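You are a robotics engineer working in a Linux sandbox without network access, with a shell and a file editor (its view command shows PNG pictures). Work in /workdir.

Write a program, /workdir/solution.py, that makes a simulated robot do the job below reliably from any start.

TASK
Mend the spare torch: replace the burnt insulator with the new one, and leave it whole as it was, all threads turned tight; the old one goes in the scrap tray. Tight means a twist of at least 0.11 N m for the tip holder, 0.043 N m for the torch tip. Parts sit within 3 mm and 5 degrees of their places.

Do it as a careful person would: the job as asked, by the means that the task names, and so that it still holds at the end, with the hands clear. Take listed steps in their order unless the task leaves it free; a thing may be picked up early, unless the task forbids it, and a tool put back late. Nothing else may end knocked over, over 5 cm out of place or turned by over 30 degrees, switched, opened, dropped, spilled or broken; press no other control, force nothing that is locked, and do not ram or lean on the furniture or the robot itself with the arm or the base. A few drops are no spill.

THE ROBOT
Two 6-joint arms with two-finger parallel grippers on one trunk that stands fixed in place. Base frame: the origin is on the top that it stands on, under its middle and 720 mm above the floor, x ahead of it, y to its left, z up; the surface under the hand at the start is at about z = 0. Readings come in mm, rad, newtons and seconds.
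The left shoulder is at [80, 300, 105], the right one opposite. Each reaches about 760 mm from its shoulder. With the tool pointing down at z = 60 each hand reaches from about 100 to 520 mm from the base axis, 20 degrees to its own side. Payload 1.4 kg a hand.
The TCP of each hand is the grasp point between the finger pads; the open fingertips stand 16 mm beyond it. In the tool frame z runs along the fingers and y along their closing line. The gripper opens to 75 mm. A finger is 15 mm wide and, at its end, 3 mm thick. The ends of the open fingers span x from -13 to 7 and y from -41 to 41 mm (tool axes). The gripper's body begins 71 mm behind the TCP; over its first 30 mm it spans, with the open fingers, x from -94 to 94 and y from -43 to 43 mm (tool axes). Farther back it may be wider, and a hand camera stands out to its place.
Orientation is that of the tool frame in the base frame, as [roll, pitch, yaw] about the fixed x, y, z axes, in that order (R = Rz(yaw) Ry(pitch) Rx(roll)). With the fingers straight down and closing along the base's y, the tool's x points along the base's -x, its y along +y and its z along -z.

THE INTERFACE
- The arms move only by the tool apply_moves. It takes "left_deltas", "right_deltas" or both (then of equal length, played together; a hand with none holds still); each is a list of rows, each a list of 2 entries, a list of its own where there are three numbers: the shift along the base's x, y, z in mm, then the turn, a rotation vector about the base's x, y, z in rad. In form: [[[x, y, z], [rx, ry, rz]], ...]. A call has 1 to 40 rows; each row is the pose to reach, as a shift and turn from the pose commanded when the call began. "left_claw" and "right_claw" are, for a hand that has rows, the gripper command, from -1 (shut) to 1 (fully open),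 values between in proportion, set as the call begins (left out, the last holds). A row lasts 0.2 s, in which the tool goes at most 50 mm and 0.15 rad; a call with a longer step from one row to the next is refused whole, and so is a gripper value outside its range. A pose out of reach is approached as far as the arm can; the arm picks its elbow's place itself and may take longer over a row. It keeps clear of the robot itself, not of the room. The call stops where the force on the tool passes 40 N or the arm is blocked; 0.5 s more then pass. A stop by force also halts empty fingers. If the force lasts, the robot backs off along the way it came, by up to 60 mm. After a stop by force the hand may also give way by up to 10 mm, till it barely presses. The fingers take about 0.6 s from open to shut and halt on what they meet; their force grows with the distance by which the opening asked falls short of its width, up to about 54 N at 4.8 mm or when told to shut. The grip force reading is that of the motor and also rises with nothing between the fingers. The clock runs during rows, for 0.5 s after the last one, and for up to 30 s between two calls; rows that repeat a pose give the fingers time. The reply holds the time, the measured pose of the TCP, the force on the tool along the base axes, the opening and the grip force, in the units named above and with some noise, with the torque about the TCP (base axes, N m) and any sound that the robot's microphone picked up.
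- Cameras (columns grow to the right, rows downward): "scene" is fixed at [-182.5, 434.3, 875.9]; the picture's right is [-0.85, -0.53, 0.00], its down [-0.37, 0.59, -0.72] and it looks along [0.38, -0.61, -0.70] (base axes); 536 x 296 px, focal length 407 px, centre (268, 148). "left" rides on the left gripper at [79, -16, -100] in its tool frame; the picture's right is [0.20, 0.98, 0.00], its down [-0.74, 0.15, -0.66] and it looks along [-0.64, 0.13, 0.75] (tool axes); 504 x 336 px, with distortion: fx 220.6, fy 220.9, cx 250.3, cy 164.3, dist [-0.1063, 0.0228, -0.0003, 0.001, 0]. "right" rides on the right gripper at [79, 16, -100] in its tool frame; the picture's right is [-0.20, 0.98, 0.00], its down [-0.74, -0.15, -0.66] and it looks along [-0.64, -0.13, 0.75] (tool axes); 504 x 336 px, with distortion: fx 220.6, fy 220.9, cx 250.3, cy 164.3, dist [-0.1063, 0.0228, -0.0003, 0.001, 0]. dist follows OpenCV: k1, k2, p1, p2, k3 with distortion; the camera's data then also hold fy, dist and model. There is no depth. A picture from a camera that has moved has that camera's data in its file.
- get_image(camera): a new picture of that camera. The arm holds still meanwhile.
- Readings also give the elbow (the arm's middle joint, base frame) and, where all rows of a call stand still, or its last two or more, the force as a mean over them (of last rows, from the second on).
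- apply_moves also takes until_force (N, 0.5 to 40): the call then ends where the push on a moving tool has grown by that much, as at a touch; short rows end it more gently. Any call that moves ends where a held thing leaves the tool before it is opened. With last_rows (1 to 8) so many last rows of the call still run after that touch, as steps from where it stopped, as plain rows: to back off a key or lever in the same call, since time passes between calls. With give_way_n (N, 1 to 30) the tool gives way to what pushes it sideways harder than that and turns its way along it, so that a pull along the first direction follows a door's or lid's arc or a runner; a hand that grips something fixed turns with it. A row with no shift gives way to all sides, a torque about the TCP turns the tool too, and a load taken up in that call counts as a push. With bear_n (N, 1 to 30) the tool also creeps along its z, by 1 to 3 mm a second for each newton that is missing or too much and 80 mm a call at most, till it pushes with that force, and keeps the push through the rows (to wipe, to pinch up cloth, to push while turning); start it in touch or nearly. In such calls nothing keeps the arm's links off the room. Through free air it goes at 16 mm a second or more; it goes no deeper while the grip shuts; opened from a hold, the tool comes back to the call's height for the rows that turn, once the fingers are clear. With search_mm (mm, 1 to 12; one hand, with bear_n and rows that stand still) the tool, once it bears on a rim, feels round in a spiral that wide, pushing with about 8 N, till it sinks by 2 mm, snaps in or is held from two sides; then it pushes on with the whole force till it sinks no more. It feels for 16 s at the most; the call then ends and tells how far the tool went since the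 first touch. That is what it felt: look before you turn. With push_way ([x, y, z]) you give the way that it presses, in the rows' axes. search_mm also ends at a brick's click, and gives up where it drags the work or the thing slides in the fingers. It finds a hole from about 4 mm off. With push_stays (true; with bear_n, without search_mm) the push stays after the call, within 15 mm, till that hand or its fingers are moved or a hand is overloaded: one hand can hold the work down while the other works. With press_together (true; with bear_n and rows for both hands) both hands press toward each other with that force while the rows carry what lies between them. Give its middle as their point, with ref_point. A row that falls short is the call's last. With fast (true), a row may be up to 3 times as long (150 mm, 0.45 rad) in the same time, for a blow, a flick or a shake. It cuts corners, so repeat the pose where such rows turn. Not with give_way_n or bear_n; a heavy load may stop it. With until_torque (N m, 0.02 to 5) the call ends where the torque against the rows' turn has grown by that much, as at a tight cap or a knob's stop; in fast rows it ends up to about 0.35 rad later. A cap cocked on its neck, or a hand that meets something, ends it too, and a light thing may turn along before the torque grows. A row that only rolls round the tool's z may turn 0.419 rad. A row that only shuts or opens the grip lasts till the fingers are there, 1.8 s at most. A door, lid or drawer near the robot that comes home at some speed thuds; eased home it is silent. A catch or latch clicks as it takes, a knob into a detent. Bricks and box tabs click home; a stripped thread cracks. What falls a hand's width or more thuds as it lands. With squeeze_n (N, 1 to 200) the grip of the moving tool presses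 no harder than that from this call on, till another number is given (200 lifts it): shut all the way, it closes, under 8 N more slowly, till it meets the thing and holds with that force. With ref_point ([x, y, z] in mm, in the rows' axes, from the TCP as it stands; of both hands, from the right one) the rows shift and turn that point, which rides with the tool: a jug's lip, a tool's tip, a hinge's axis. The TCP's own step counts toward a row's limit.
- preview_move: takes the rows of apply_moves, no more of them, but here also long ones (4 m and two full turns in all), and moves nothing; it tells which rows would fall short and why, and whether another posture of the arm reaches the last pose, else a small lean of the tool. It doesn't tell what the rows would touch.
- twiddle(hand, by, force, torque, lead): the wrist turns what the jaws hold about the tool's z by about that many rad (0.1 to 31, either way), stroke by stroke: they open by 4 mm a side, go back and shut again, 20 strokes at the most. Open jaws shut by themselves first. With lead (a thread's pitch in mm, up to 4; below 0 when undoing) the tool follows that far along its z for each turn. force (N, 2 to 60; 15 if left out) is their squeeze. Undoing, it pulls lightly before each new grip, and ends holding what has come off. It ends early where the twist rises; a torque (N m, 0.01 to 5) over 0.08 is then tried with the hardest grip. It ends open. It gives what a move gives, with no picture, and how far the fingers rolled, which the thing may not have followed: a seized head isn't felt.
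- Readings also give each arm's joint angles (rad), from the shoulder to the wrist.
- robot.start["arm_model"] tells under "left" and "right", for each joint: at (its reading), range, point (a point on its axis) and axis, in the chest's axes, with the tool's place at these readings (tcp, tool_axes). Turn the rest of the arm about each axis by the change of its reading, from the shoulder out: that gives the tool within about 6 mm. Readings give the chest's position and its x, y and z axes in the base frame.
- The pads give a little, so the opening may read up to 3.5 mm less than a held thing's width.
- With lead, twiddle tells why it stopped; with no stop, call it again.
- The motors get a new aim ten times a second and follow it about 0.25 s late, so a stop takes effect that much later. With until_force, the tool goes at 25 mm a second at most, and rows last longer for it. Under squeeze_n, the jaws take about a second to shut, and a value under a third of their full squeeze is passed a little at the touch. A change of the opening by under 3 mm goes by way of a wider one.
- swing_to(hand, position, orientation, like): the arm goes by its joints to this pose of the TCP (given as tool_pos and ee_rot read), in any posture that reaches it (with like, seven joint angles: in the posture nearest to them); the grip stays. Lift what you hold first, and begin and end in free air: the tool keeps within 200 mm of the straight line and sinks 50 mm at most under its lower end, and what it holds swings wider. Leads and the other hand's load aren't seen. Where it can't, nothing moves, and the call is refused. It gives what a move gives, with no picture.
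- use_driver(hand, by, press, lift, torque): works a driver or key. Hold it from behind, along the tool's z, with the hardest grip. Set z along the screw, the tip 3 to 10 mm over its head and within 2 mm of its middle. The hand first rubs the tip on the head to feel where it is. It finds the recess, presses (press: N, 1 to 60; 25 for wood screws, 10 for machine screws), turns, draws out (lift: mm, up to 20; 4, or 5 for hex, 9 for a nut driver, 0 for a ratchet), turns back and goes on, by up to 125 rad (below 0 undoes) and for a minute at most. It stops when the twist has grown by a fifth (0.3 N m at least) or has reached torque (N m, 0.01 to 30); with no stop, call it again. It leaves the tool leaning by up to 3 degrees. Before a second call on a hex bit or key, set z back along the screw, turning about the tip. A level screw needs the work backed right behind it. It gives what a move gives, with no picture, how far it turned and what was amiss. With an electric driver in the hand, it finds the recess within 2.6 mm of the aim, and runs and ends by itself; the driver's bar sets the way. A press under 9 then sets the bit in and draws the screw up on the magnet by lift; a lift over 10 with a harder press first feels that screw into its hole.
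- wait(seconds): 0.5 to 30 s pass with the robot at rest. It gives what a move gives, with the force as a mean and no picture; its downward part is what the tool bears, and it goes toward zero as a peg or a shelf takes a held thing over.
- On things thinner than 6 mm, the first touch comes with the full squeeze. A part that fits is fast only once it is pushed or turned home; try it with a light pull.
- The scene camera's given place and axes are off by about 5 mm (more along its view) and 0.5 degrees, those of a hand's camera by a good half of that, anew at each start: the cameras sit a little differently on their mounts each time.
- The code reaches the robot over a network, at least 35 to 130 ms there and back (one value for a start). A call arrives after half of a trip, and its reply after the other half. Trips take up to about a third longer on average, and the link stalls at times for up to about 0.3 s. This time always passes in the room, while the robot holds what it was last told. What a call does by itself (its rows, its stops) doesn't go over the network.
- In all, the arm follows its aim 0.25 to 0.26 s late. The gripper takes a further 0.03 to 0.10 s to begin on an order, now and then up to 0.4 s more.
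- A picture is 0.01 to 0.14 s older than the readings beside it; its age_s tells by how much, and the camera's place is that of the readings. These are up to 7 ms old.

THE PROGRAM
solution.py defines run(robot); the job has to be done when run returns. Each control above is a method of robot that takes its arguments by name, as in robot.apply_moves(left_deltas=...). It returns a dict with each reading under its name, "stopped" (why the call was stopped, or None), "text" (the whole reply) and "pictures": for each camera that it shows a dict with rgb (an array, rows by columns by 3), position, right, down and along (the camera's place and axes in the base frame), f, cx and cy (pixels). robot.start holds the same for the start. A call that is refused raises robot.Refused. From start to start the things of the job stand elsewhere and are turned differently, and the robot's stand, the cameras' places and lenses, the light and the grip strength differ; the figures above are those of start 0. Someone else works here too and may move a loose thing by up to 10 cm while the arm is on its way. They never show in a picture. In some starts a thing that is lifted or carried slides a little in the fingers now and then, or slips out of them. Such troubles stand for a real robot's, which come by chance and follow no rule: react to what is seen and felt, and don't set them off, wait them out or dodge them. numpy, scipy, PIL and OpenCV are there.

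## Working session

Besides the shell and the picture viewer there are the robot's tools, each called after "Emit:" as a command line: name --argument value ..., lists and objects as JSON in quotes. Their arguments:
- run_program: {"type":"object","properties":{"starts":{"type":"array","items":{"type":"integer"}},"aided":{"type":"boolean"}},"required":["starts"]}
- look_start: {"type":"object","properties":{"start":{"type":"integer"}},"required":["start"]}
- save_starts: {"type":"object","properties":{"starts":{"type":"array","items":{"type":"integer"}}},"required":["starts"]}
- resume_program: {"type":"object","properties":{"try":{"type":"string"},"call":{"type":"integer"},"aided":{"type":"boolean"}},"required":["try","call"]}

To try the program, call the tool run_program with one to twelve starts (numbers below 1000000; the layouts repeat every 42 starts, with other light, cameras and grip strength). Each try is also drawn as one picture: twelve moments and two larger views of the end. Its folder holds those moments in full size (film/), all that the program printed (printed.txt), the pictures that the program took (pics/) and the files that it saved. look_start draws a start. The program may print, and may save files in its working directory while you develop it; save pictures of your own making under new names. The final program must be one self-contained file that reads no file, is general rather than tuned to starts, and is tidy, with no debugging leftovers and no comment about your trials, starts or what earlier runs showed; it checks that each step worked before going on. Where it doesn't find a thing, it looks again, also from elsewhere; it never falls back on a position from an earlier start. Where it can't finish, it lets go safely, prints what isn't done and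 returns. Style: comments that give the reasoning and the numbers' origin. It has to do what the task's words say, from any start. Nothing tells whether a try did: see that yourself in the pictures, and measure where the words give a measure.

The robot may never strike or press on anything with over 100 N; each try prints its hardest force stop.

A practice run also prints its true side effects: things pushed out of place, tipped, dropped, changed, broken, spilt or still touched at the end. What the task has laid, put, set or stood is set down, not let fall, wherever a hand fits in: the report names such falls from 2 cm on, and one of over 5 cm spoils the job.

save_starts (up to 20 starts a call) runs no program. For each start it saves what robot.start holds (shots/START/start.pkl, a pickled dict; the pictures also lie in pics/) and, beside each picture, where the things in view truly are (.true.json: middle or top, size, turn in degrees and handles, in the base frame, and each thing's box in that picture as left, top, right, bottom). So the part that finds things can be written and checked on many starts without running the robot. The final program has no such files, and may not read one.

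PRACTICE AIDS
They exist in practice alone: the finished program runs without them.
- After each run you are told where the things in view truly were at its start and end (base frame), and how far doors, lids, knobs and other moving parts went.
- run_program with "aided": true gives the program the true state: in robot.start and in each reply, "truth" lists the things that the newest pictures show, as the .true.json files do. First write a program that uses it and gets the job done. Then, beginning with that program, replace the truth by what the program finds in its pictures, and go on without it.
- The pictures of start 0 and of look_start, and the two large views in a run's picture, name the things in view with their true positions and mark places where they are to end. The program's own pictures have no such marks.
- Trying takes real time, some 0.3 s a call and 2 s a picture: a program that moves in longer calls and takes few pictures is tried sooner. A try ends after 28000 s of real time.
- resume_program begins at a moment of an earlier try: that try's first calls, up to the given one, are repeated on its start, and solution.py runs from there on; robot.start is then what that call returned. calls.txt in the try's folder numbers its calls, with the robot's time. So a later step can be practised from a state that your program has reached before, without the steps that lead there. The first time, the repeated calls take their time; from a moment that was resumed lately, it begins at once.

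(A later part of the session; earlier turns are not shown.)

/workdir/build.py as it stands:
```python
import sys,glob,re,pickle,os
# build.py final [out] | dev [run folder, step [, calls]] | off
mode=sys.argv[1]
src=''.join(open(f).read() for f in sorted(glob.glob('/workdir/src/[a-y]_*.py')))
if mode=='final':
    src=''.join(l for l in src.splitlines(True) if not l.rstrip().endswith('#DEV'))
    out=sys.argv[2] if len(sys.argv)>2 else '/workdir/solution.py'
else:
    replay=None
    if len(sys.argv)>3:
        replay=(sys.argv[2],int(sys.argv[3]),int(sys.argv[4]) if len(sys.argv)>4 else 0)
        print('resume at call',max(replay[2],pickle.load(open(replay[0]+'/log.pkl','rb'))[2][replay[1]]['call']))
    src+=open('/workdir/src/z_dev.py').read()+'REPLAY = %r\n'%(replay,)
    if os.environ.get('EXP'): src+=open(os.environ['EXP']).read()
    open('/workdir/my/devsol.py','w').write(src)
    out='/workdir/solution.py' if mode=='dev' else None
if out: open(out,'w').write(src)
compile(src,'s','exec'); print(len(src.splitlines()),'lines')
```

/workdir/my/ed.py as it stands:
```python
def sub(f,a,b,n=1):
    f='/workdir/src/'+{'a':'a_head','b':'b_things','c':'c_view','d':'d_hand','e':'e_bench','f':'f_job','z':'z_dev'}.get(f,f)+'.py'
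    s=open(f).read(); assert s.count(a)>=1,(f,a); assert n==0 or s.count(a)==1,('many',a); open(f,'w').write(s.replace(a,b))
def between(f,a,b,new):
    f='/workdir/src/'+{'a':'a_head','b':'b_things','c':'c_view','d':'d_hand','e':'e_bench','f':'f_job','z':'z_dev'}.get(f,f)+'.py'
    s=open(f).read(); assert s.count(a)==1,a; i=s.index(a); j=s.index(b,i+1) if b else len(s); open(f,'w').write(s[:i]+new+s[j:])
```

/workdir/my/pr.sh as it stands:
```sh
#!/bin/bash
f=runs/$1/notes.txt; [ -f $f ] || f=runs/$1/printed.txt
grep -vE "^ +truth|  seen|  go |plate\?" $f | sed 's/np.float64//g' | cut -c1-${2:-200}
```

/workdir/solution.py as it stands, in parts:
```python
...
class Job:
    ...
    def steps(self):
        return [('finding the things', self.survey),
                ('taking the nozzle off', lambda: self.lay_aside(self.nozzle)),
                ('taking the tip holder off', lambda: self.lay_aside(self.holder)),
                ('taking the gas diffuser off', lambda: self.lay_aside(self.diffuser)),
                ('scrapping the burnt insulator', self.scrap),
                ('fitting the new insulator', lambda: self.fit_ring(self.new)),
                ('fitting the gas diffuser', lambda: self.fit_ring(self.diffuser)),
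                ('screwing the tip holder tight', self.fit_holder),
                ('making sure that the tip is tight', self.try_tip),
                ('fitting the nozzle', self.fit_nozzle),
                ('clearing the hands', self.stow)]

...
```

```bash
cd /workdir; my/pr.sh 030_start51 | grep -v "  match"
```

```text
[ 301] STEP 7 screwing the tip holder tight cpu 1.07
[ 301] plan tip holder None
[ 301] plan nozzle ('right', (9.5), 'lean', (0.0), 'swing', (-1.82))
[ 301] TAKE nozzle
[ 302] travel [ 94.77 -73.26 118.13] clear 9 at 127.40 118.13 29
[ 308]   off by [-1.08  0.23 -1.51  0.7   0.73 -0.09]
[ 310]   off by [-0.03  0.79 -0.75  0.77  0.28 -0.14]
[ 312]   shut 28.50 42.00
[ 314]   held nozzle [-1.86 -0.03 -1.42] 0.90 148 | slid [-1.92 -0.05 -1.47] 0.89 148 opening 28.50
[ 314] park nozzle [ 243. -147.] 15.00 False
[ 314] SET DOWN nozzle
[ 314] travel [  65.02 -157.     70.17] clear 15 at 136.78 136.78 30
[ 317]   held nozzle [-1.74 -0.01 -1.34] 0.91 149 | slid [-1.82  0.04 -1.34] 0.92 149 opening 28.50
[ 318]   lowered [0.78 0.39 1.54] [1.7, 1.6, 9.7] [-0.13, 0.01, 0.02]
[ 322] plan tip holder ('right', (3.4), 'lean', (1.07), 'swing', (-0.85))
[ 322] TAKE tip holder
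[ 323] travel [ 80.33 -36.87  58.  ] clear 15 at 128.00 128.00 10
[ 329]   off by [ 0.58  0.96  0.25  0.15 -0.03 -0.46]
[ 331]   shut 18.70 41.20
[ 333]   held tip holder [-0.86  0.43  0.06] 0.81 112 | slid [ -7.29   8.67 -12.89] 0.59 117 opening 18.70
[ 333] park tip holder [108. -99.] 12.66 False
[ 333] SET DOWN tip holder
[ 333] travel [ -74.43 -111.56   63.08] clear 9 at 125.75 125.75 22
[ 336]   lowered [3.99 2.76 0.77] [-1.5, -1.7, 4.5] [-0.08, -0.07, 0.01]
[ 340] travel [ -65.01 -105.42   91.  ] clear 15 at 132.89 132.89 22
[ 342] plan tip holder ('right', (13.8), 'lean', (0.0), 'swing', (-0.39))
[ 342] TAKE tip holder
[ 343] travel [ -64.88 -104.92   74.  ] clear 9 at 114.00 114.00 7
[ 347]   off by [-0.59  1.04  0.76 -0.29  0.15 -0.06]
[ 349]   shut 16.80 38.30
[ 351]   held tip holder [-1.29  0.48 -0.08] 0.89 94 | slid [-1.57  0.97  0.14] 0.94 93 opening 16.80
[ 351] stroke 180.00 0.06
[ 351] PUT ON tip holder
[ 351] travel [  1.82  -0.56 132.56] clear 9 at 125.28 132.56 32
[ 354]   held tip holder [-0.93  0.55  0.39] 0.60 96 | slid [ 4.01  9.59 16.37] 0.39 109 opening 16.80
[ 357]   held tip holder [-1.15  0.32 -0.23] 0.60 94 | slid [-1.74 12.88 11.75] 0.40 108 opening 16.80
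[ 357]   off by [ 0.77 -1.14  1.26  0.25 -0.78 -0.39]
[ 358]   lowered [ 0.53  0.27 -0.54] [0.9, 3.6, 4.0] [-0.28, 0.2, 0.05]
[ 359]   lowered [-0.1   0.26 -0.94] [0.5, 2.6, 6.2] [-0.24, 0.2, 0.03]
[ 361]   twisted [  -3.31    1.49   -0.79    1.22    0.23 -179.02] 16.80 [-0.05, -0.03, 0.02] [0.3, 1.1, 2.5] None
[ 368]   off by [-0.2  -0.17  2.09  0.37 -0.14  0.31]
[ 370]   off by [ 0.01 -0.48 -0.81 -0.17 -0.01 -0.03]
[ 370]   on torch tip holder [ 0.03  0.19 95.13] 0.60 141
[ 372]   shut 16.80 39.10
[ 373]   twisted [  -0.47    0.54   -0.87    0.32   -0.06 -178.55] 16.80 [0.23, -0.2, 0.02] [1.3, 0.4, 1.5] None
[ 378]   off by [-1.6   0.55 -0.16  0.04  0.11  0.03]
[ 378]   on torch tip holder [ 0.17  0.17 94.53] 0.58 140
[ 380]   shut 16.80 39.10
[ 381]   twisted [  -3.68    1.94   -0.63    0.72    0.2  -178.63] 16.80 [0.1, -0.14, 0.05] [0.3, 1.2, 1.6] None
[ 385]   off by [-1.51  0.09 -0.14 -0.1  -0.42  0.26]
[ 385]   on torch tip holder [ 0.39  0.01 94.06] 0.62 141
[ 387]   shut 16.80 39.00
[ 388]   twisted [  -2.05    0.71   -0.95    1.17   -0.08 -178.66] 16.80 [0.03, -0.06, 0.04] [0.8, 0.9, 2.3] None
[ 393]   off by [ 0.36 -0.97 -0.67 -0.1  -0.    0.15]
[ 393]   on torch tip holder [ 0.67 -0.19 93.87] 0.71 141
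[ 395]   shut 16.80 39.50
[ 396]   twisted [   0.26    0.44   -0.7     0.49    0.62 -178.58] 16.80 [0.11, -0.17, 0.0] [0.0, 2.0, 2.2] None
[ 400]   off by [ 0.28 -0.03  0.45  0.15 -0.5  -0.01]
[ 400]   on torch tip holder [ 0.47 -0.02 92.82] 0.69 142
[ 402]   shut 16.80 39.80
[ 403]   twisted [   1.25   -0.22   -0.78    1.12    0.32 -178.36] 16.80 [-0.32, -0.02, 0.1] [0.1, 1.7, 3.0] None
[ 408]   off by [-0.26 -0.14 -0.44 -0.01 -0.27 -0.07]
[ 408]   on torch tip holder [ 0.09  0.2  91.91] 0.66 141
[ 410]   shut 16.80 39.30
[ 411]   STOPPED ['stopped in row 4 (right hand): the torque grew by the amount asked; the commanded pose is now the measured one']
[ 411]   twisted [  0.57  -0.14   0.13  -0.89  -0.03 -12.95] 16.80 [0.16, -0.11, -0.32] [-1.4, 0.8, 2.5] stopped in row 4 (right hand): the torque grew by the amount asked; the commanded pose is now t
[ 418]   off by [-1.42 -2.84 -1.75 -0.71  0.18 -2.76]
[ 422]   off by [-0.54 -1.79  0.07 -0.02  0.13 -2.42]
[ 422]   on torch tip holder [ 0.16  0.32 91.98] 0.72 144
[ 424]   shut 17.90 41.70
[ 425]   STOPPED ['stopped in row 13 (right hand): the torque grew by the amount asked; the commanded pose is now the measured one']
[ 425]   twisted [ -0.3    0.16  -0.2   -0.23   0.3  -14.97] 16.80 [0.1, -0.09, -0.1] [0.0, 1.0, 1.9] stopped in row 13 (right hand): the torque grew by the amount asked; the commanded pose is now the
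[ 429]   on torch tip holder [ 0.01  0.46 90.2 ] 0.78 99
[ 429] STEP 8 making sure that the tip is tight cpu 10.11
[ 429] stroke 180.00 0.00
[ 430] travel [  0.   0. 166.] clear 15 at 173.16 173.16 16
[ 436]   off by [ 0.42  0.28  0.72  0.17  0.09 -0.65]
[ 438]   shut 9.00 37.40
[ 439]   STOPPED ['stopped in row 4 (right hand): the torque grew by the amount asked; the commanded pose is now the measured one']
[ 439]   twisted [-0.42  0.18 -0.16 -0.04  0.09 -1.59] 9.00 [0.01, -0.02, -0.04] [-1.5, 1.1, 0.7] stopped in row 4 (right hand): the torque grew by the amount asked; the commanded pose is now the meas
[ 442] STEP 9 fitting the nozzle cpu 10.53
[ 442] plan nozzle ('right', (13.8), 'lean', (0.1), 'swing', (0.0))
[ 442] TAKE nozzle
[ 443] travel [  64.4  -156.27  119.54] clear 9 at 165.50 119.54 13
[ 447]   off by [ 0.4  -0.16  1.23  0.53 -0.12 -0.75]
[ 449]   shut 28.50 42.80
[ 451]   held nozzle [-1.34  2.2  -0.29] 0.65 155 | slid [-1.8   3.45  0.77] 0.62 168 opening 28.50
[ 451] PUT ON nozzle
[ 451] travel [ -1.35  -3.56 182.1 ] clear 9 at 134.96 182.10 12
[ 453]   held nozzle [-1.28  2.18 -0.28] 0.68 155 | slid [-1.76  3.74  1.11] 0.71 168 opening 28.50
[ 456]   held nozzle [-1.32  2.2  -0.28] 0.69 157 | slid [-1.79  3.63  0.97] 0.74 168 opening 28.50
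[ 456]   off by [-1.54  1.3   1.26  0.32  0.06 -0.27]
[ 459]   held nozzle [-1.29  2.17 -0.31] 0.70 155 | slid [-1.77  3.57  0.92] 0.74 168 opening 28.50
[ 459]   off by [-0.56  1.85  0.79  0.39 -0.04 -0.35]
[ 462]   held nozzle [-1.27  2.15 -0.31] 0.68 155 | slid [-1.75  3.56  0.92] 0.73 168 opening 28.50
[ 462]   off by [-0.6   0.89  0.54  0.25 -0.11 -0.05]
[ 465]   held nozzle [-1.27  2.2  -0.25] 0.69 155 | slid [-1.73  3.62  1.  ] 0.71 168 opening 28.50
[ 465]   off by [-0.51 -0.79  1.64  0.37 -0.26 -0.19]
[ 466]   lowered [-0.75  0.21 -5.4 ] [0.9, 1.4, 0.0] [-0.02, 0.04, 0.01]
[ 469]   held nozzle [-1.32  2.19 -0.3 ] 0.66 157 | slid [-1.81  3.71  1.05] 0.70 167 opening 28.50
[ 469]   off by [0.22 1.65 1.26 0.29 0.   0.1 ]
[ 471]   held nozzle [-1.3   2.13 -0.35] 0.67 155 | slid [-1.81  3.62  0.95] 0.71 167 opening 28.50
[ 471]   off by [-0.6  -0.09  0.88  0.24 -0.07  0.07]
[ 472]   lowered [0.75 0.76 5.87] [1.4, 0.9, 6.5] [-0.09, 0.03, -0.03]
[ 474]   lowered [ 0.5  -0.86 -5.1 ] [0.2, 1.5, 0.3] [-0.02, 0.01, 0.05]
[ 475]   lowered [ 0.58 -1.12  4.17] [-0.5, 1.1, 11.4] [-0.07, -0.07, 0.0]
[ 476] ['heard: snap']
[ 476]   pressed [-0.06 -1.4  48.87] [0.0, 0.3, 20.2] [-0.05, 0.09, 0.02]
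[ 480]   on torch nozzle [-0.09 -0.52 49.49] 0.87 164
[ 480] STEP 10 clearing the hands cpu 14.96
[ 480] travel [ -62.64 -169.37  160.  ] clear 9 at 167.62 160.00 11
The torch is mended.
```

View /workdir/runs/030_start51/film.png

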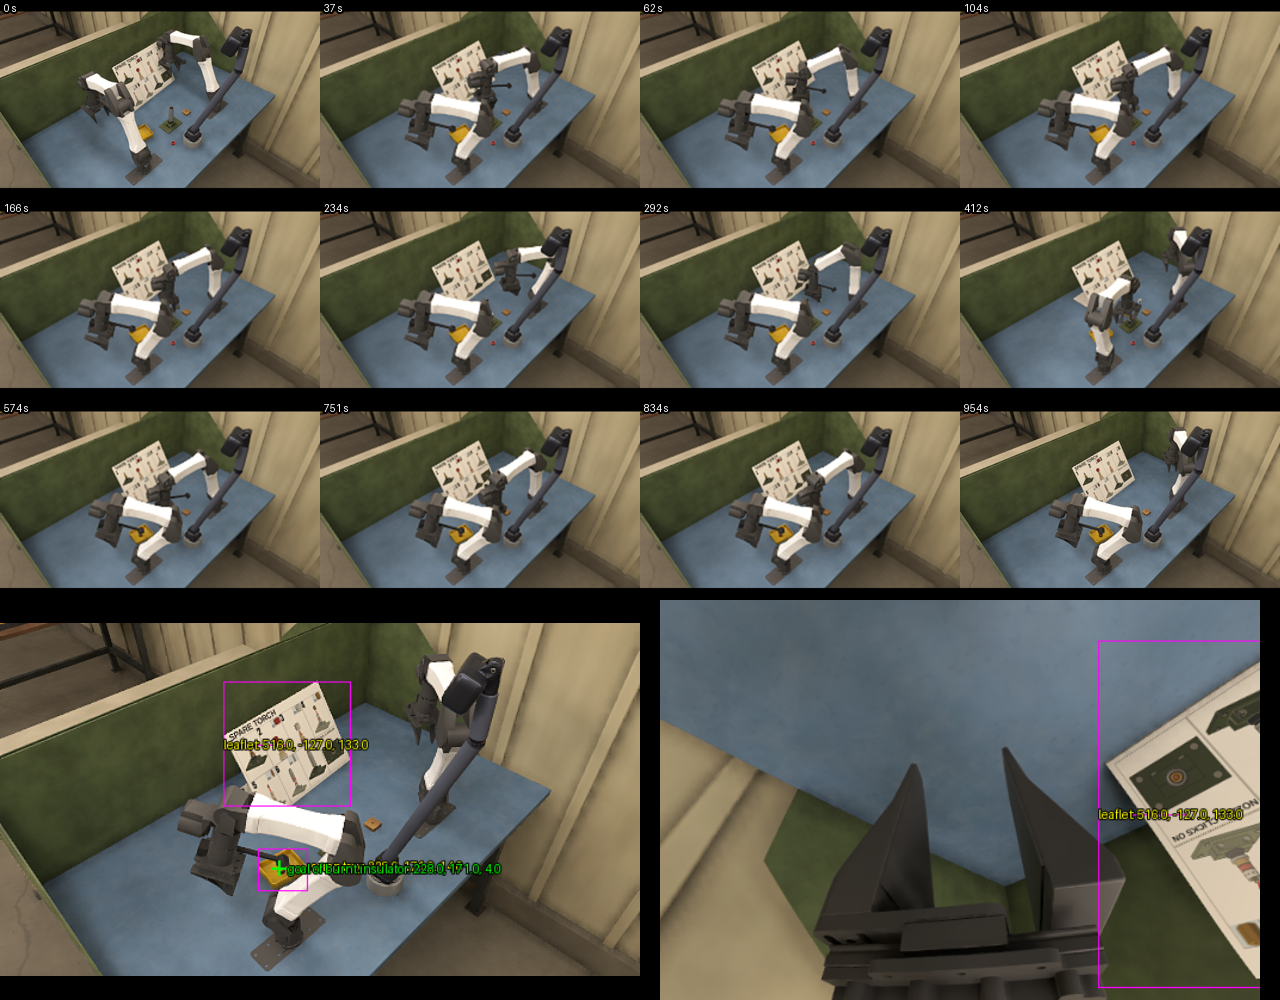

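```bash
cd /workdir; cat > my/e1.py <<'EOF'
import sys; sys.path.insert(0,'/workdir/my')
from ed import *
sub('f',"('clearing the hands', self.stow)]","('clearing the hands', self.draw_in)]")
EOF
python my/e1.py && python build.py dev; tail -1 solution.py
```

```text
1873 lines
REPLAY = None
```

Emit:
run_program --starts '[46,91,57,124,60,106]' --aided true

```text
start 46: the program ran to its end; ended at 935 s after 458 calls; force stops 0; side effects: none; picture: runs/031_start46/film.png
truly, at the start (base frame, mm): new insulator middle [277.0, -80.0, 6.0], turned 145.0 degrees; torch nozzle middle [215.0, -105.0, 94.0], turned -90.0 degrees; scrap tray top [187.0, 93.0, 4.0], turned -152.0 degrees; leaflet middle [469.0, -65.0, 133.0], turned -98.0 degrees; scrap tray middle [187.0, 93.0, 14.0], turned -152.0 degrees
truly, at the end (base frame, mm): new insulator middle [308.0, -170.0, 6.0], turned 145.0 degrees; gas diffuser middle [115.0, -108.0, 9.0], turned -68.0 degrees; tip holder middle [181.0, -7.0, 11.0], turned -122.0 degrees; torch tip middle [181.0, -7.0, 31.0], turned -122.0 degrees; torch nozzle middle [282.0, -346.0, 44.0], turned -149.0 degrees; burnt insulator middle [193.0, 98.0, 10.0], turned -32.0 degrees; scrap tray top [187.0, 93.0, 4.0], turned -151.0 degrees; scrap tray middle [187.0, 93.0, 14.0], turned -151.0 degrees; leaflet middle [469.0, -65.0, 133.0], turned -98.0 degrees
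Trouble in fitting the new insulator: the new insulator is not where it was.
Trouble in fitting the new insulator: the right hand was stopped (stopped in row 4 (right hand): the held thing left the tool; the commanded pose is now the measured one).
Trouble in fitting the new insulator: the right hand was stopped (stopped in row 9 (right hand): the held thing left the tool; the commanded pose is now the measured one).
Trouble in fitting the new insulator: the right hand was stopped (stopped in row 4 (right hand): the held thing left the tool; the commanded pose is now the measured one).
Trouble in fitting the new insulator: the right hand was stopped (stopped in row 4 (right hand): the held thing left the tool; the commanded pose is now the measured one).
Trouble in fitting the new insulator: the fingers did not get hold of the new insulator.
Trouble in fitting the new insulator: the right hand was stopped (stopped in row 4 (right hand): the held thing left the tool; the commanded pose is now the measured one).
Not done: fitting the new insulator, fitting the gas diffuser, screwing the tip holder tight, making sure that the tip is tight, fitting the nozzle, clearing the hands

start 91: the program ran to its end; ended at 1120 s after 537 calls; force stops 0; side effects: none; picture: runs/031_start91/film.png
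truly, at the start (base frame, mm): new insulator middle [171.0, -188.0, 6.0], turned -79.0 degrees; torch nozzle middle [165.0, -105.0, 94.0], turned -90.0 degrees; scrap tray top [231.0, 12.0, 4.0], turned -35.0 degrees; leaflet middle [467.0, -100.0, 133.0], turned -99.0 degrees; scrap tray middle [231.0, 12.0, 14.0], turned -35.0 degrees
truly, at the end (base frame, mm): new insulator middle [165.0, -105.0, 68.0], turned -17.0 degrees; gas diffuser middle [306.0, -142.0, 9.0], turned -47.0 degrees; tip holder middle [244.0, -201.0, 11.0], turned -76.0 degrees; torch tip middle [244.0, -201.0, 31.0], turned -76.0 degrees; torch nozzle middle [253.0, -348.0, 44.0], turned -178.0 degrees; burnt insulator middle [230.0, 13.0, 10.0], turned -97.0 degrees; scrap tray top [231.0, 12.0, 4.0], turned -35.0 degrees; scrap tray middle [231.0, 12.0, 14.0], turned -35.0 degrees; leaflet middle [467.0, -100.0, 133.0], turned -99.0 degrees
Trouble in fitting the gas diffuser: the gas diffuser is not where it was.
Trouble in fitting the gas diffuser: the right hand was stopped (out of reach).
Trouble in fitting the gas diffuser: the fingers did not get hold of the gas diffuser.
Trouble in fitting the gas diffuser: the left hand was stopped (out of reach).
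Trouble in fitting the gas diffuser: the left hand was stopped (out of reach).
Trouble in fitting the gas diffuser: the left hand was stopped (out of reach).
Trouble in fitting the gas diffuser: the left hand was stopped (out of reach).
Not done: fitting the gas diffuser, screwing the tip holder tight, making sure that the tip is tight, fitting the nozzle, clearing the hands

start 57: the program ran to its end; ended at 665 s after 332 calls; force stops 0; side effects: none; picture: runs/031_start57/film.png
truly, at the start (base frame, mm): new insulator middle [189.0, -183.0, 6.0], turned 88.0 degrees; torch nozzle middle [165.0, -105.0, 94.0], turned -90.0 degrees; scrap tray top [168.0, 105.0, 4.0], turned 178.0 degrees; leaflet middle [526.0, -167.0, 133.0], turned -89.0 degrees; scrap tray middle [168.0, 105.0, 14.0], turned 178.0 degrees
truly, at the end (base frame, mm): torch tip middle [165.0, -105.0, 123.0], turned 83.0 degrees; torch nozzle middle [165.0, -105.0, 94.0], turned -91.0 degrees; burnt insulator middle [171.0, 108.0, 10.0], turned -76.0 degrees; scrap tray top [168.0, 105.0, 4.0], turned 178.0 degrees; scrap tray middle [168.0, 105.0, 14.0], turned 178.0 degrees; leaflet middle [526.0, -167.0, 133.0], turned -89.0 degrees
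Trouble in screwing the tip holder tight: the tip holder slipped out of the fingers.
The torch is mended.

start 124: the program ran to its end; ended at 605 s after 313 calls; force stops 0; side effects: none; picture: runs/031_start124/film.png
truly, at the start (base frame, mm): new insulator middle [15.0, 91.0, 6.0], turned 116.0 degrees; torch nozzle middle [115.0, -55.0, 94.0], turned -90.0 degrees; scrap tray top [176.0, 75.0, 4.0], turned -158.0 degrees; leaflet middle [382.0, -115.0, 133.0], turned -95.0 degrees; scrap tray middle [176.0, 75.0, 14.0], turned -158.0 degrees
truly, at the end (base frame, mm): new insulator middle [15.0, 91.0, 6.0], turned 116.0 degrees; gas diffuser middle [192.0, -37.0, 9.0], turned -97.0 degrees; tip holder middle [205.0, -104.0, 11.0], turned -7.0 degrees; torch tip middle [205.0, -104.0, 31.0], turned -7.0 degrees; torch nozzle middle [232.0, -412.0, 44.0], turned 161.0 degrees; burnt insulator middle [173.0, 75.0, 10.0], turned -72.0 degrees; scrap tray top [176.0, 75.0, 4.0], turned -158.0 degrees; leaflet middle [382.0, -115.0, 133.0], turned -95.0 degrees; scrap tray middle [176.0, 75.0, 14.0], turned -158.0 degrees
[  66]   SLID
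[  69]   SLID
Trouble in fitting the new insulator: the left hand has no free way to [101.  60. 140.].
Trouble in fitting the new insulator: the left hand has no free way to [101.  60. 140.].
Trouble in fitting the new insulator: the left hand has no free way to [101.  60. 140.].
Trouble in fitting the new insulator: the left hand has no free way to [101.  60. 140.].
Trouble in fitting the new insulator: the left hand has no free way to [101.  60. 140.].
Trouble in fitting the new insulator: the left hand has no free way to [101.  60. 140.].
Trouble in fitting the new insulator: the left hand has no free way to [101.  60. 140.].
Not done: fitting the new insulator, fitting the gas diffuser, screwing the tip holder tight, making sure that the tip is tight, fitting the nozzle, clearing the hands

start 60: the program ran to its end; ended at 698 s after 333 calls; force stops 0; side effects: none; picture: runs/031_start60/film.png
truly, at the start (base frame, mm): new insulator middle [191.0, 54.0, 6.0], turned -60.0 degrees; torch nozzle middle [215.0, -55.0, 94.0], turned -90.0 degrees; leaflet middle [449.0, -164.0, 133.0], turned -85.0 degrees; scrap tray middle [270.0, 185.0, 14.0], turned -90.0 degrees
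truly, at the end (base frame, mm): new insulator middle [215.0, -55.0, 68.0], turned -48.0 degrees; gas diffuser middle [173.0, -384.0, 9.0], turned 177.0 degrees; tip holder middle [253.0, -258.0, 11.0], turned 171.0 degrees; torch tip middle [253.0, -258.0, 31.0], turned 171.0 degrees; torch nozzle middle [115.0, -119.0, 44.0], turned -105.0 degrees; burnt insulator middle [273.0, 190.0, 10.0], turned -82.0 degrees; scrap tray top [270.0, 185.0, 4.0], turned -90.0 degrees; scrap tray middle [270.0, 185.0, 14.0], turned -90.0 degrees; leaflet middle [449.0, -164.0, 133.0], turned -85.0 degrees
Trouble in fitting the new insulator: the fingers could not be set round the new insulator.
Trouble in fitting the gas diffuser: the gas diffuser is not where it was.
Trouble in fitting the gas diffuser: neither hand has a way to move the gas diffuser.
Trouble in fitting the gas diffuser: neither hand has a way to move the gas diffuser.
Trouble in fitting the gas diffuser: neither hand has a way to move the gas diffuser.
Trouble in fitting the gas diffuser: neither hand has a way to move the gas diffuser.
Trouble in fitting the gas diffuser: neither hand has a way to move the gas diffuser.
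Trouble in fitting the gas diffuser: neither hand has a way to move the gas diffuser.
Not done: fitting the gas diffuser, screwing the tip holder tight, making sure that the tip is tight, fitting the nozzle, clearing the hands

start 106: the program ran to its end; ended at 966 s after 501 calls; force stops 0; side effects: none; picture: runs/031_start106/film.png
truly, at the start (base frame, mm): torch nozzle middle [165.0, -5.0, 94.0], turned -90.0 degrees; scrap tray top [239.0, 154.0, 4.0], turned -84.0 degrees; scrap tray middle [239.0, 154.0, 14.0], turned -84.0 degrees; leaflet middle [481.0, 11.0, 133.0], turned -75.0 degrees
truly, at the end (base frame, mm): new insulator middle [165.0, -5.0, 68.0], turned -59.0 degrees; gas diffuser middle [165.0, -5.0, 83.0], turned -101.0 degrees; tip holder middle [165.0, -5.0, 103.0], turned 56.0 degrees; torch tip middle [165.0, -5.0, 123.0], turned 56.0 degrees; torch nozzle middle [165.0, -5.0, 94.0], turned -96.0 degrees; burnt insulator middle [237.0, 159.0, 10.0], turned -145.0 degrees; scrap tray top [239.0, 154.0, 4.0], turned -84.0 degrees; scrap tray middle [239.0, 154.0, 14.0], turned -84.0 degrees; leaflet middle [481.0, 11.0, 133.0], turned -75.0 degrees
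Trouble in fitting the new insulator: the fingers could not be set round the new insulator.
Trouble in fitting the new insulator: the fingers could not be set round the new insulator.
Trouble in fitting the new insulator: the fingers could not be set round the new insulator.
Trouble in fitting the gas diffuser: the gas diffuser is not where it was.
The torch is mended.
```

```bash
cd /workdir; sed -n '/STEP 5/,$p' runs/031_start46/notes.txt | grep -v "  match\|  go \|plate?" | sed 's/np.float64//g' | awk '/truth/{ if (match($0,/new insulator [^;]*/)) print "      T", substr($0,RSTART,RLENGTH); next} {print}' | uniq | cut -c1-190 | head -120
```

```text
[ 132] STEP 5 fitting the new insulator cpu 13.00
[ 132] plan new insulator ('right', (4.4), 'lean', (0.0), 'swing', (0.52))
[ 132] TAKE new insulator
[ 133] travel [64.24 27.17 58.  ] clear 9 at 187.16 187.16 10
      T new insulator [308.0, -170.0, 6.0]
[ 135]   seen [ 2.4   0.28  0.34 -0.27 -0.14  0.01] 0.98 199 at [63.44 27.85 58.75]
Trouble in fitting the new insulator: the new insulator is not where it was.
[ 138] FIND new insulator
      T new insulator [308.0, -170.0, 6.0]
[ 139]   seen [-1.08  2.18 -1.1  -0.07 -0.08 -0.01] 0.99 264 at [ 63.13  28.4  110.48]
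[ 139] travel [-61.85 -93.04 160.  ] clear 9 at 180.48 180.48 13
      T new insulator [308.0, -170.0, 6.0]
[ 144]   seen no plate 0.00 0
      T new insulator [308.0, -170.0, 6.0]
[ 146]   seen [-0.59 -1.73 -0.2   0.87  0.16 -0.22] 0.99 174 at [ -20.73 -191.13  190.2 ]
      T new insulator [308.0, -170.0, 6.0]
[ 148]   seen no plate 0.98 94
      T new insulator [308.0, -170.0, 6.0]
[ 150]   seen [ 0.35 -0.75 -0.89  0.17  0.1  -0.34] 0.99 221 at [ -43.51 -113.15  189.85]
      T new insulator [308.0, -170.0, 6.0]
[ 152]   seen [ 1.57 -0.73  0.34  0.   -0.2  -0.25] 0.91 148 at [-151.59  -45.52  191.3 ]
      T new insulator [308.0, -170.0, 6.0]
[ 154]   seen [-0.67 -0.52 -0.3   0.18  0.07  0.04] 0.96 192 at [-108.76  -62.66  189.21]
[ 154] travel [-107.57  -60.93  160.  ] clear 15 at 189.50 160.00 3
      T new insulator [308.0, -170.0, 6.0]
[ 159]   seen [-0.4  -0.09 -0.53  0.2   0.14  0.01] 0.97 193 at [-71.53 -84.58 188.43]
      T new insulator [308.0, -170.0, 6.0]
[ 161]   seen [-0.27  0.79 -0.78  0.25  0.13 -0.03] 0.96 188 at [ -38.58 -125.38  189.41]
      T new insulator [308.0, -170.0, 6.0]
[ 163]   seen [-0.23  0.22 -1.07  0.28  0.09  0.02] 0.99 257 at [ -25.4  -153.24  188.75]
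      T new insulator [308.0, -170.0, 6.0]
[ 165]   seen [ 1.29 -0.92 -0.43  0.18  0.   -0.23] 0.97 206 at [-84.75 -70.38 189.74]
      T new insulator [308.0, -170.0, 6.0]
[ 167]   seen [ 0.32 -1.12  0.08  0.19 -0.12 -0.24] 0.93 200 at [-150.88  -50.2   189.49]
[ 167] travel [-115.07  -57.77  160.  ] clear 15 at 189.41 160.00 6
      T new insulator [308.0, -170.0, 6.0]
[ 172] mount [ 78.09 -18.   -93.91] 0.50 122
      T new insulator [308.0, -170.0, 6.0]
[ 174] mount [ 80.87 -17.26 -98.41] 0.82 115
      T new insulator [308.0, -170.0, 6.0]
[ 178]   seen no plate 0.00 0
      T new insulator [308.0, -170.0, 6.0]
[ 180]   seen no plate 0.00 0
      T new insulator [308.0, -170.0, 6.0]
[ 182]   seen no plate 0.00 0
      T new insulator [308.0, -170.0, 6.0]
[ 184]   seen [ 9.2   5.24  6.48  1.19 -0.16  3.27] 0.69 166 at [-36.02 323.56 195.58]
      T new insulator [308.0, -170.0, 6.0]
[ 186]   seen no plate 0.60 42
      T new insulator [308.0, -170.0, 6.0]
[ 188]   seen no plate 0.66 94
[ 188] travel [-108.24  265.47  160.  ] clear 15 at 188.95 160.00 3
[ 192] travel [-4.7  64.98 89.5 ] clear 9 at 187.69 114.50 39
      T new insulator [308.0, -170.0, 6.0]
[ 195]   seen [-0.18  0.71  0.87 -0.24 -0.08  0.02] 0.99 338 at [-4.9  63.32 89.99]
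[ 195] travel [-4.7  64.98 89.5 ] clear 9 at 114.50 114.50 36
      T new insulator [308.0, -170.0, 6.0]
[ 198]   seen [ 1.32 -2.59 -0.1   0.3  -0.03 -0.18] 0.97 432 at [-3.9  61.56 89.65]
[ 198] travel [-88.68 -71.17 160.  ] clear 15 at 129.65 160.00 37
[ 202] travel [-45.56 487.03 160.  ] clear 15 at 189.07 160.00 3
      T new insulator [308.0, -170.0, 6.0]
[ 207]   seen no plate 0.88 17
      T new insulator [308.0, -170.0, 6.0]
[ 209]   seen no plate 0.78 73
      T new insulator [308.0, -170.0, 6.0]
[ 211]   seen [ 1.53 -1.67 -0.1  -0.22 -0.17 -0.31] 0.75 153 at [-25.38 356.58 188.55]
      T new insulator [308.0, -170.0, 6.0]
[ 213]   seen no plate 0.64 161
      T new insulator [308.0, -170.0, 6.0]
[ 215]   seen no plate 0.56 50
[ 215] travel [-115.07  262.61  160.  ] clear 15 at 189.66 160.00 6
[ 219] travel [-78.11 -91.1  140.  ] clear 15 at 188.63 140.00 30
      T new insulator [308.0, -170.0, 6.0]
[ 221]   seen [-0.43  1.95 -0.72  0.1   0.16  0.  ] 0.97 191 at [-77.9  -89.55 139.42]
[ 221] travel [-26.04 -30.37 140.  ] clear 15 at 139.56 140.00 6
      T new insulator [308.0, -170.0, 6.0]
[ 223]   seen [-0.66 -0.32  0.02  0.31 -0.04  0.13] 1.00 289 at [-26.28 -31.35 138.93]
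[ 223]   on torch new insulator [ 0.01  0.05 93.62] 0.11 93
[ 223]   on torch new insulator [ 0.06 -0.12 59.6 ] 0.42 83
[ 223] plan new insulator ('right', (9.0), 'lean', (0.0), 'swing', (0.0))
[ 223] TAKE new insulator
[ 224] travel [  0.   0. 128.] clear 9 at 139.47 128.00 4
      T new insulator [308.0, -170.0, 6.0]
[ 226]   seen [-0.34  0.39  0.42  0.04  0.02 -0.02] 0.99 358 at [  0.08   0.08 128.57]
      T new insulator [308.0, -170.0, 6.0]
[ 228]   seen [ 1.62 -0.55  0.09 -0.13  0.02 -0.14] 0.99 408 at [ 1.01 -0.53 79.54]
[ 228]   off by [-1.01  0.53 -0.43  0.36  0.03  0.01]
[ 230]   shut 21.30 24.20
[ 231]   STOPPED ['stopped in row 4 (right hand): the held thing left the tool; the commanded pose is now the measured one']
Trouble in fitting the new insulator: the right hand was stopped (stopped in row 4 (right hand): the held thing left the tool; the commanded pose is now the measured one).
[ 234] travel [-78.11 -91.1  140.  ] clear 15 at 125.07 140.00 9
      T new insulator [308.0, -170.0, 6.0]
[ 236]   seen [ 0.28  0.81 -1.12  0.08  0.04 -0.1 ] 0.97 191 at [-78.18 -92.1  136.48]
[ 236] travel [-26.04 -30.37 140.  ] clear 15 at 137.09 140.00 7
      T new insulator [308.0, -170.0, 6.0]
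[ 238]   seen [-0.58  0.01 -0.13  0.28 -0.17  0.15] 0.99 288 at [-26.79 -30.83 139.48]
[ 238]   on torch new insulator [ 0.06 -0.01 93.67] 0.10 93
[ 238]   on torch new insulator [ 0.07 -0.11 59.65] 0.43 83
[ 238] travel [-71.92 -83.59 160.  ] clear 15 at 139.48 160.00 6
      T new insulator [308.0, -170.0, 6.0]
[ 243]   seen no plate 0.00 0
      T new insulator [308.0, -170.0, 6.0]
[ 245]   seen [-0.05  0.   -0.63  0.12  0.28 -0.41] 0.99 177 at [ -18.71 -190.5   188.52]
      T new insulator [308.0, -170.0, 6.0]
[ 247]   seen no plate 1.00 90
      T new insulator [308.0, -170.0, 6.0]
[ 249]   seen [-0.17 -0.54 -0.72  0.22  0.06 -0.24] 0.98 209 at [ -46.52 -115.98  187.73]
      T new insulator [308.0, -170.0, 6.0]
[ 251]   seen [ 1.17 -0.82  0.42  0.11 -0.06 -0.16] 0.91 153 at [-150.73  -48.22  191.47]
      T new insulator [308.0, -170.0, 6.0]
[ 253]   seen [-1.18 -0.32 -0.12  0.22  0.2   0.05] 0.96 191 at [-109.03  -62.38  189.  ]
[ 253] plan new insulator ('right', (7.4), 'lean', (0.0), 'swing', (0.52))
[ 253] TAKE new insulator
[ 254] travel [  0.   0. 128.] clear 9 at 189.81 128.00 10
      T new insulator [308.0, -170.0, 6.0]
[ 256]   seen [-0.43  0.11  0.54 -0.03 -0.12  0.08] 0.99 356 at [ -0.81  -0.12 127.07]
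      T new insulator [308.0, -170.0, 6.0]
[ 259]   seen [ 0.42  0.4  -0.27 -0.03  0.22 -0.01] 0.99 367 at [-0.26 -0.42 78.25]
[ 259]   off by [ 0.26  0.42  0.9   0.18 -0.18 -0.18]
[ 261]   shut 21.70 23.40
```

```bash
cd /workdir; cat my/rp.py; cat my/dump.py; ls runs/031_start46 runs/031_start46/pics | head -30
```

```text
"""offline replay: from rp import *; job=replay('runs/014_start5',22)"""
import sys,io,contextlib; sys.path.insert(0,'/workdir/my')
import devsol
from devsol import *
VIEWS={}
def replay(folder,step=0,n=10**6,quiet=True):
    jobs=[]; init=Job.__init__; look=Hand.look
    def i2(s,r): init(s,r); jobs.append(s)
    def l2(s):
        v=look(s); VIEWS[len(devsol.DEV.log)]=v
        for k in sorted(VIEWS)[:-40]: del VIEWS[k]
        return v
    Job.__init__=i2; Hand.look=l2; VIEWS.clear()
    with contextlib.redirect_stdout(io.StringIO()) if quiet else contextlib.nullcontext(): devsol.run(None,(folder,step,n))
    Job.__init__=init; Hand.look=look
    return jobs[0]
def relief(job,pts=None):
    im=cv2.applyColorMap(np.clip(np.sqrt(job.bench.relief(job.hand))*13,0,255).astype(np.uint8),cv2.COLORMAP_TURBO)
    if pts is not None:
        c=np.rint((pts[:,:2]-Bench.CORNER)/Bench.CELL).astype(int); im[np.clip(c[:,0],0,239),np.clip(c[:,1],0,379)]=255
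    return im[::-1,::-1].repeat(2,0).repeat(2,1)
def shot(v,box=None,sc=4,label='',which=None,gain=1.0):
    im=np.clip(v.image*gain,0,255).astype(np.uint8)[...,::-1]
    D=v.drawn if which is None else [v.drawn[i] for i in which]
    if box is None: box=(190,60,400,260)
    x0,y0,x1,y1=box; im=cv2.resize(im[y0:y1,x0:x1],None,fx=sc,fy=sc,interpolation=cv2.INTER_CUBIC)
    for uv,met in D:
        for p,m in zip(uv,met):
            q=((p-[x0,y0]+.5)*sc).astype(int); cv2.circle(im,(int(q[0]),int(q[1])),1 if sc>3 else 0,(0,255,0) if m else (0,0,255),-1)
    im=im[::-1,::-1].copy(); cv2.putText(im,str(label),(4,16),0,.55,(0,255,255)); return im
def tile(ims,cols,out='/workdir/my/m.png'):
    h=max(i.shape[0] for i in ims); w=max(i.shape[1] for i in ims)
    ims=[cv2.copyMakeBorder(np.ascontiguousarray(i),0,h-i.shape[0],0,w-i.shape[1],0) for i in ims]
    while len(ims)%cols: ims.append(ims[0]*0)
    cv2.imwrite(out,np.vstack([np.hstack(ims[i:i+cols]) for i in range(0,len(ims),cols)]))
def states(run):
    """yields (job, view, state, truth in the job's frame)"""
    start,log,_=pickle.load(open(f'/workdir/runs/{run}/log.pkl','rb'))
    class R: pass
    R.start=unpack(start); job=Job(R)
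    class D: log=[]
    devsol.DEV=D
    t0=[t for t in start.get('truth',[]) if t['name']=='torch nozzle']
    for s in pickle.load(open(f'/workdir/runs/{run}/views.pkl','rb')):
        r=unpack(log[s['call']-1][2]); job.hand=h=job.hands[s['side']=='left']; b=job.bench
        v=View(r['pictures'][s['side']],s['tool'],s['mount'],s['opening']); v.anchored=s['anchored']
        b.torch,b.tray=s['torch'],s['tray']; h.part=None; h.hold=s['hold']; h.first_hold=s['first_hold']; h.opening=s['opening']
        for p in b.parts:
            p.place=s['places'][p.name]
            if p.name==s['held']: h.part=p
        T={t['name'].replace('torch nozzle','nozzle'):(np.array(t['centre'])-[*t0[0]['centre'][:2],0],t.get('tilt',0)) for t in r.get('truth',[]) if 'centre' in t} if t0 else {}
        yield job,v,s,T
if __name__=='__main__':
    replay(sys.argv[1],int(sys.argv[2]),int(sys.argv[3]) if len(sys.argv)>3 else 10**6,quiet=False)
"""dump.py run... : replay a run with its own code; keep the state at each picture"""
import sys,importlib.util,io,contextlib,pickle,copy,os
for run in sys.argv[1:]:
    spec=importlib.util.spec_from_file_location('m',f'/workdir/runs/{run}/solution.py'); m=importlib.util.module_from_spec(spec); sys.modules['m']=m; spec.loader.exec_module(m)
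    out=[]; obs=m.Job.observe
    def o(job,carve=True):
        v=obs(job,carve); h=job.hand; b=job.bench
        if b.torch is not None:
            out.append(copy.deepcopy(dict(call=len(m.DEV.log),side=h.side,tool=v.tool,mount=v.mount,opening=v.opening,anchored=v.anchored,torch=b.torch,tray=b.tray,
              places={p.name:p.place for p in b.parts},held=h.part and h.part.name,hold=h.hold,first_hold=h.first_hold)))
        return v
    m.Job.observe=o
    step=min(pickle.load(open(f'/workdir/runs/{run}/log.pkl','rb'))[2])
    with contextlib.redirect_stdout(io.StringIO()): m.run(None,(f'runs/{run}',step,10**6))
    pickle.dump(out,open(f'/workdir/runs/{run}/views.pkl','wb')); print(run,len(out))
runs/031_start46:
calls.txt
film
film.png
log.pkl
notes.txt
pics
printed.txt
solution.py

runs/031_start46/pics:
000_left.json
000_left.png
000_right.json
000_right.png
000_scene.json
000_scene.png
007_right.json
007_right.png
012_right.json
012_right.png
015_right.json
015_right.png
017_right.json
017_right.png
020_right.json
020_right.png
022_right.json
022_right.png
025_right.json
```

```bash
cd /workdir; sed -n '/STEP 5/,/\[ 223\]/p' runs/031_start46/notes.txt | grep "  match" | cut -c1-150 | head -60; python my/dump.py 031_start46 031_start91 031_start60 031_start106 031_start124 031_start57
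```

```text
[ 135]   match new insulator  [49.24 30.17  6.  ] 0.00 108 True
[ 139]   match new insulator  [ 92.99 -64.29   6.  ] 0.92 71 True
[ 139]   match new insulator lying [ 92.37 -63.89  10.5 ] 0.50 54 True
[ 154]   match new insulator  [ 94.92 -63.78   6.  ] 0.69 54 True
[ 154]   match new insulator lying [ 88.88 -64.43  10.5 ] 0.63 54 True
[ 154]   match new insulator  [ 95.43 -63.32   6.  ] 0.69 48 True
[ 154]   match new insulator lying [ 90.38 -63.99  10.5 ] 0.64 42 True
[ 154]   match new insulator  [ 95.64 -62.92   6.  ] 0.78 41 True
[ 154]   match new insulator lying [ 91.14 -65.27  10.5 ] 0.61 36 True
[ 154]   match new insulator  [ 94.8  -63.17   6.  ] 0.72 57 True
[ 154]   match new insulator lying [ 90.51 -64.3   10.5 ] 0.68 53 True
[ 154]   match new insulator  [ 94.17 -66.88   6.  ] 0.76 97 True
[ 154]   match new insulator lying [ 90.99 -69.84  10.5 ] 0.51 94 True
[ 167]   match new insulator  [ 94.31 -63.78   6.  ] 0.72 65 True
[ 167]   match new insulator lying [ 89.07 -65.11  10.5 ] 0.63 51 True
[ 167]   match new insulator  [ 96.23 -63.56   6.  ] 0.90 39 True
[ 167]   match new insulator lying [ 88.54 -63.91  10.5 ] 0.72 40 True
[ 167]   match new insulator  [ 95.15 -63.22   6.  ] 0.73 51 True
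[ 167]   match new insulator lying [ 89.59 -65.44  10.5 ] 0.70 46 True
[ 167]   match new insulator  [-36.71 125.86   6.  ] 0.12 49 True
[ 167]   match new insulator lying [-37.39 107.07  10.5 ] 0.00 0 True
[ 167]   match new insulator  [ 94.81 -62.91   6.  ] 0.68 53 True
[ 167]   match new insulator lying [ 91.64 -65.38  10.5 ] 0.76 41 True
[ 167]   match new insulator  [ 95.56 -63.3    6.  ] 0.75 44 True
[ 167]   match new insulator lying [ 90.09 -63.13  10.5 ] 0.62 32 True
[ 188]   match new insulator  [111.58 -86.18   6.  ] 0.45 20 True
[ 188]   match new insulator lying [105.37 -77.77  10.5 ] 0.64 22 True
[ 188]   match new insulator  [-13.35  53.82   6.  ] 0.22 18 True
[ 188]   match new insulator lying [-10.3   61.49  10.5 ] 0.00 0 True
[ 188]   match new insulator  [-1.31 61.15  6.  ] 0.16 19 True
[ 188]   match new insulator lying [-4.7  64.98 10.5 ] 0.50 16 True
[ 188]   match new insulator  [ 85.36 -60.61   6.  ] 0.16 19 True
[ 188]   match new insulator lying [ 81.63 -52.64  10.5 ] 0.33 21 True
[ 188]   match new insulator  [-16.51  71.34   6.  ] 0.13 23 True
[ 188]   match new insulator lying [-36.36  84.1   10.5 ] 0.00 0 True
[ 188]   match new insulator  [-42.03  77.45   6.  ] 0.00 0 True
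[ 188]   match new insulator lying [-43.11  82.46  10.5 ] 0.00 0 True
[ 195]   match new insulator  [ 93.28 -64.41   6.  ] 0.86 118 True
[ 195]   match new insulator lying [ 89.28 -63.19  10.5 ] 0.38 117 True
[ 198]   match new insulator  [ -3.27 -14.07  32.  ] 0.00 21 True
[ 198]   match new insulator lying [ -3.79 -18.22  36.5 ] 0.00 25 True
[ 215]   match new insulator  [-10.27  46.11   6.  ] 0.18 22 True
[ 215]   match new insulator lying [-12.13  51.7   10.5 ] 0.42 19 True
[ 215]   match new insulator  [102.36 -77.58   6.  ] 0.69 35 True
[ 215]   match new insulator lying [ 95.16 -69.18  10.5 ] 0.68 34 True
[ 215]   match new insulator  [-15.33  63.15   6.  ] 0.27 33 True
[ 215]   match new insulator lying [-12.83  69.98  10.5 ] 0.53 15 True
[ 215]   match new insulator  [ 94.65 -66.98   6.  ] 0.73 45 True
[ 215]   match new insulator lying [ 89.26 -56.88  10.5 ] 0.49 57 True
[ 215]   match new insulator  [-36.11  59.09   6.  ] 0.20 59 True
[ 215]   match new insulator lying [-35.18  80.71  10.5 ] 0.00 0 True
[ 215]   match new insulator  [100.82 -74.78   6.  ] 0.60 20 True
[ 215]   match new insulator lying [ 96.57 -65.6   10.5 ] 0.67 21 True
[ 215]   match new insulator  [-18.25  71.12   6.  ] 0.24 17 True
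[ 215]   match new insulator lying [-21.85  61.66  10.5 ] 0.00 0 True
[ 215]   match new insulator  [-33.07  64.65   6.  ] 0.05 19 True
[ 215]   match new insulator lying [-32.58  74.11  10.5 ] 0.00 0 True
031_start46 130
031_start91 156
031_start60 89
031_start106 121
031_start124 81
031_start57 75
```

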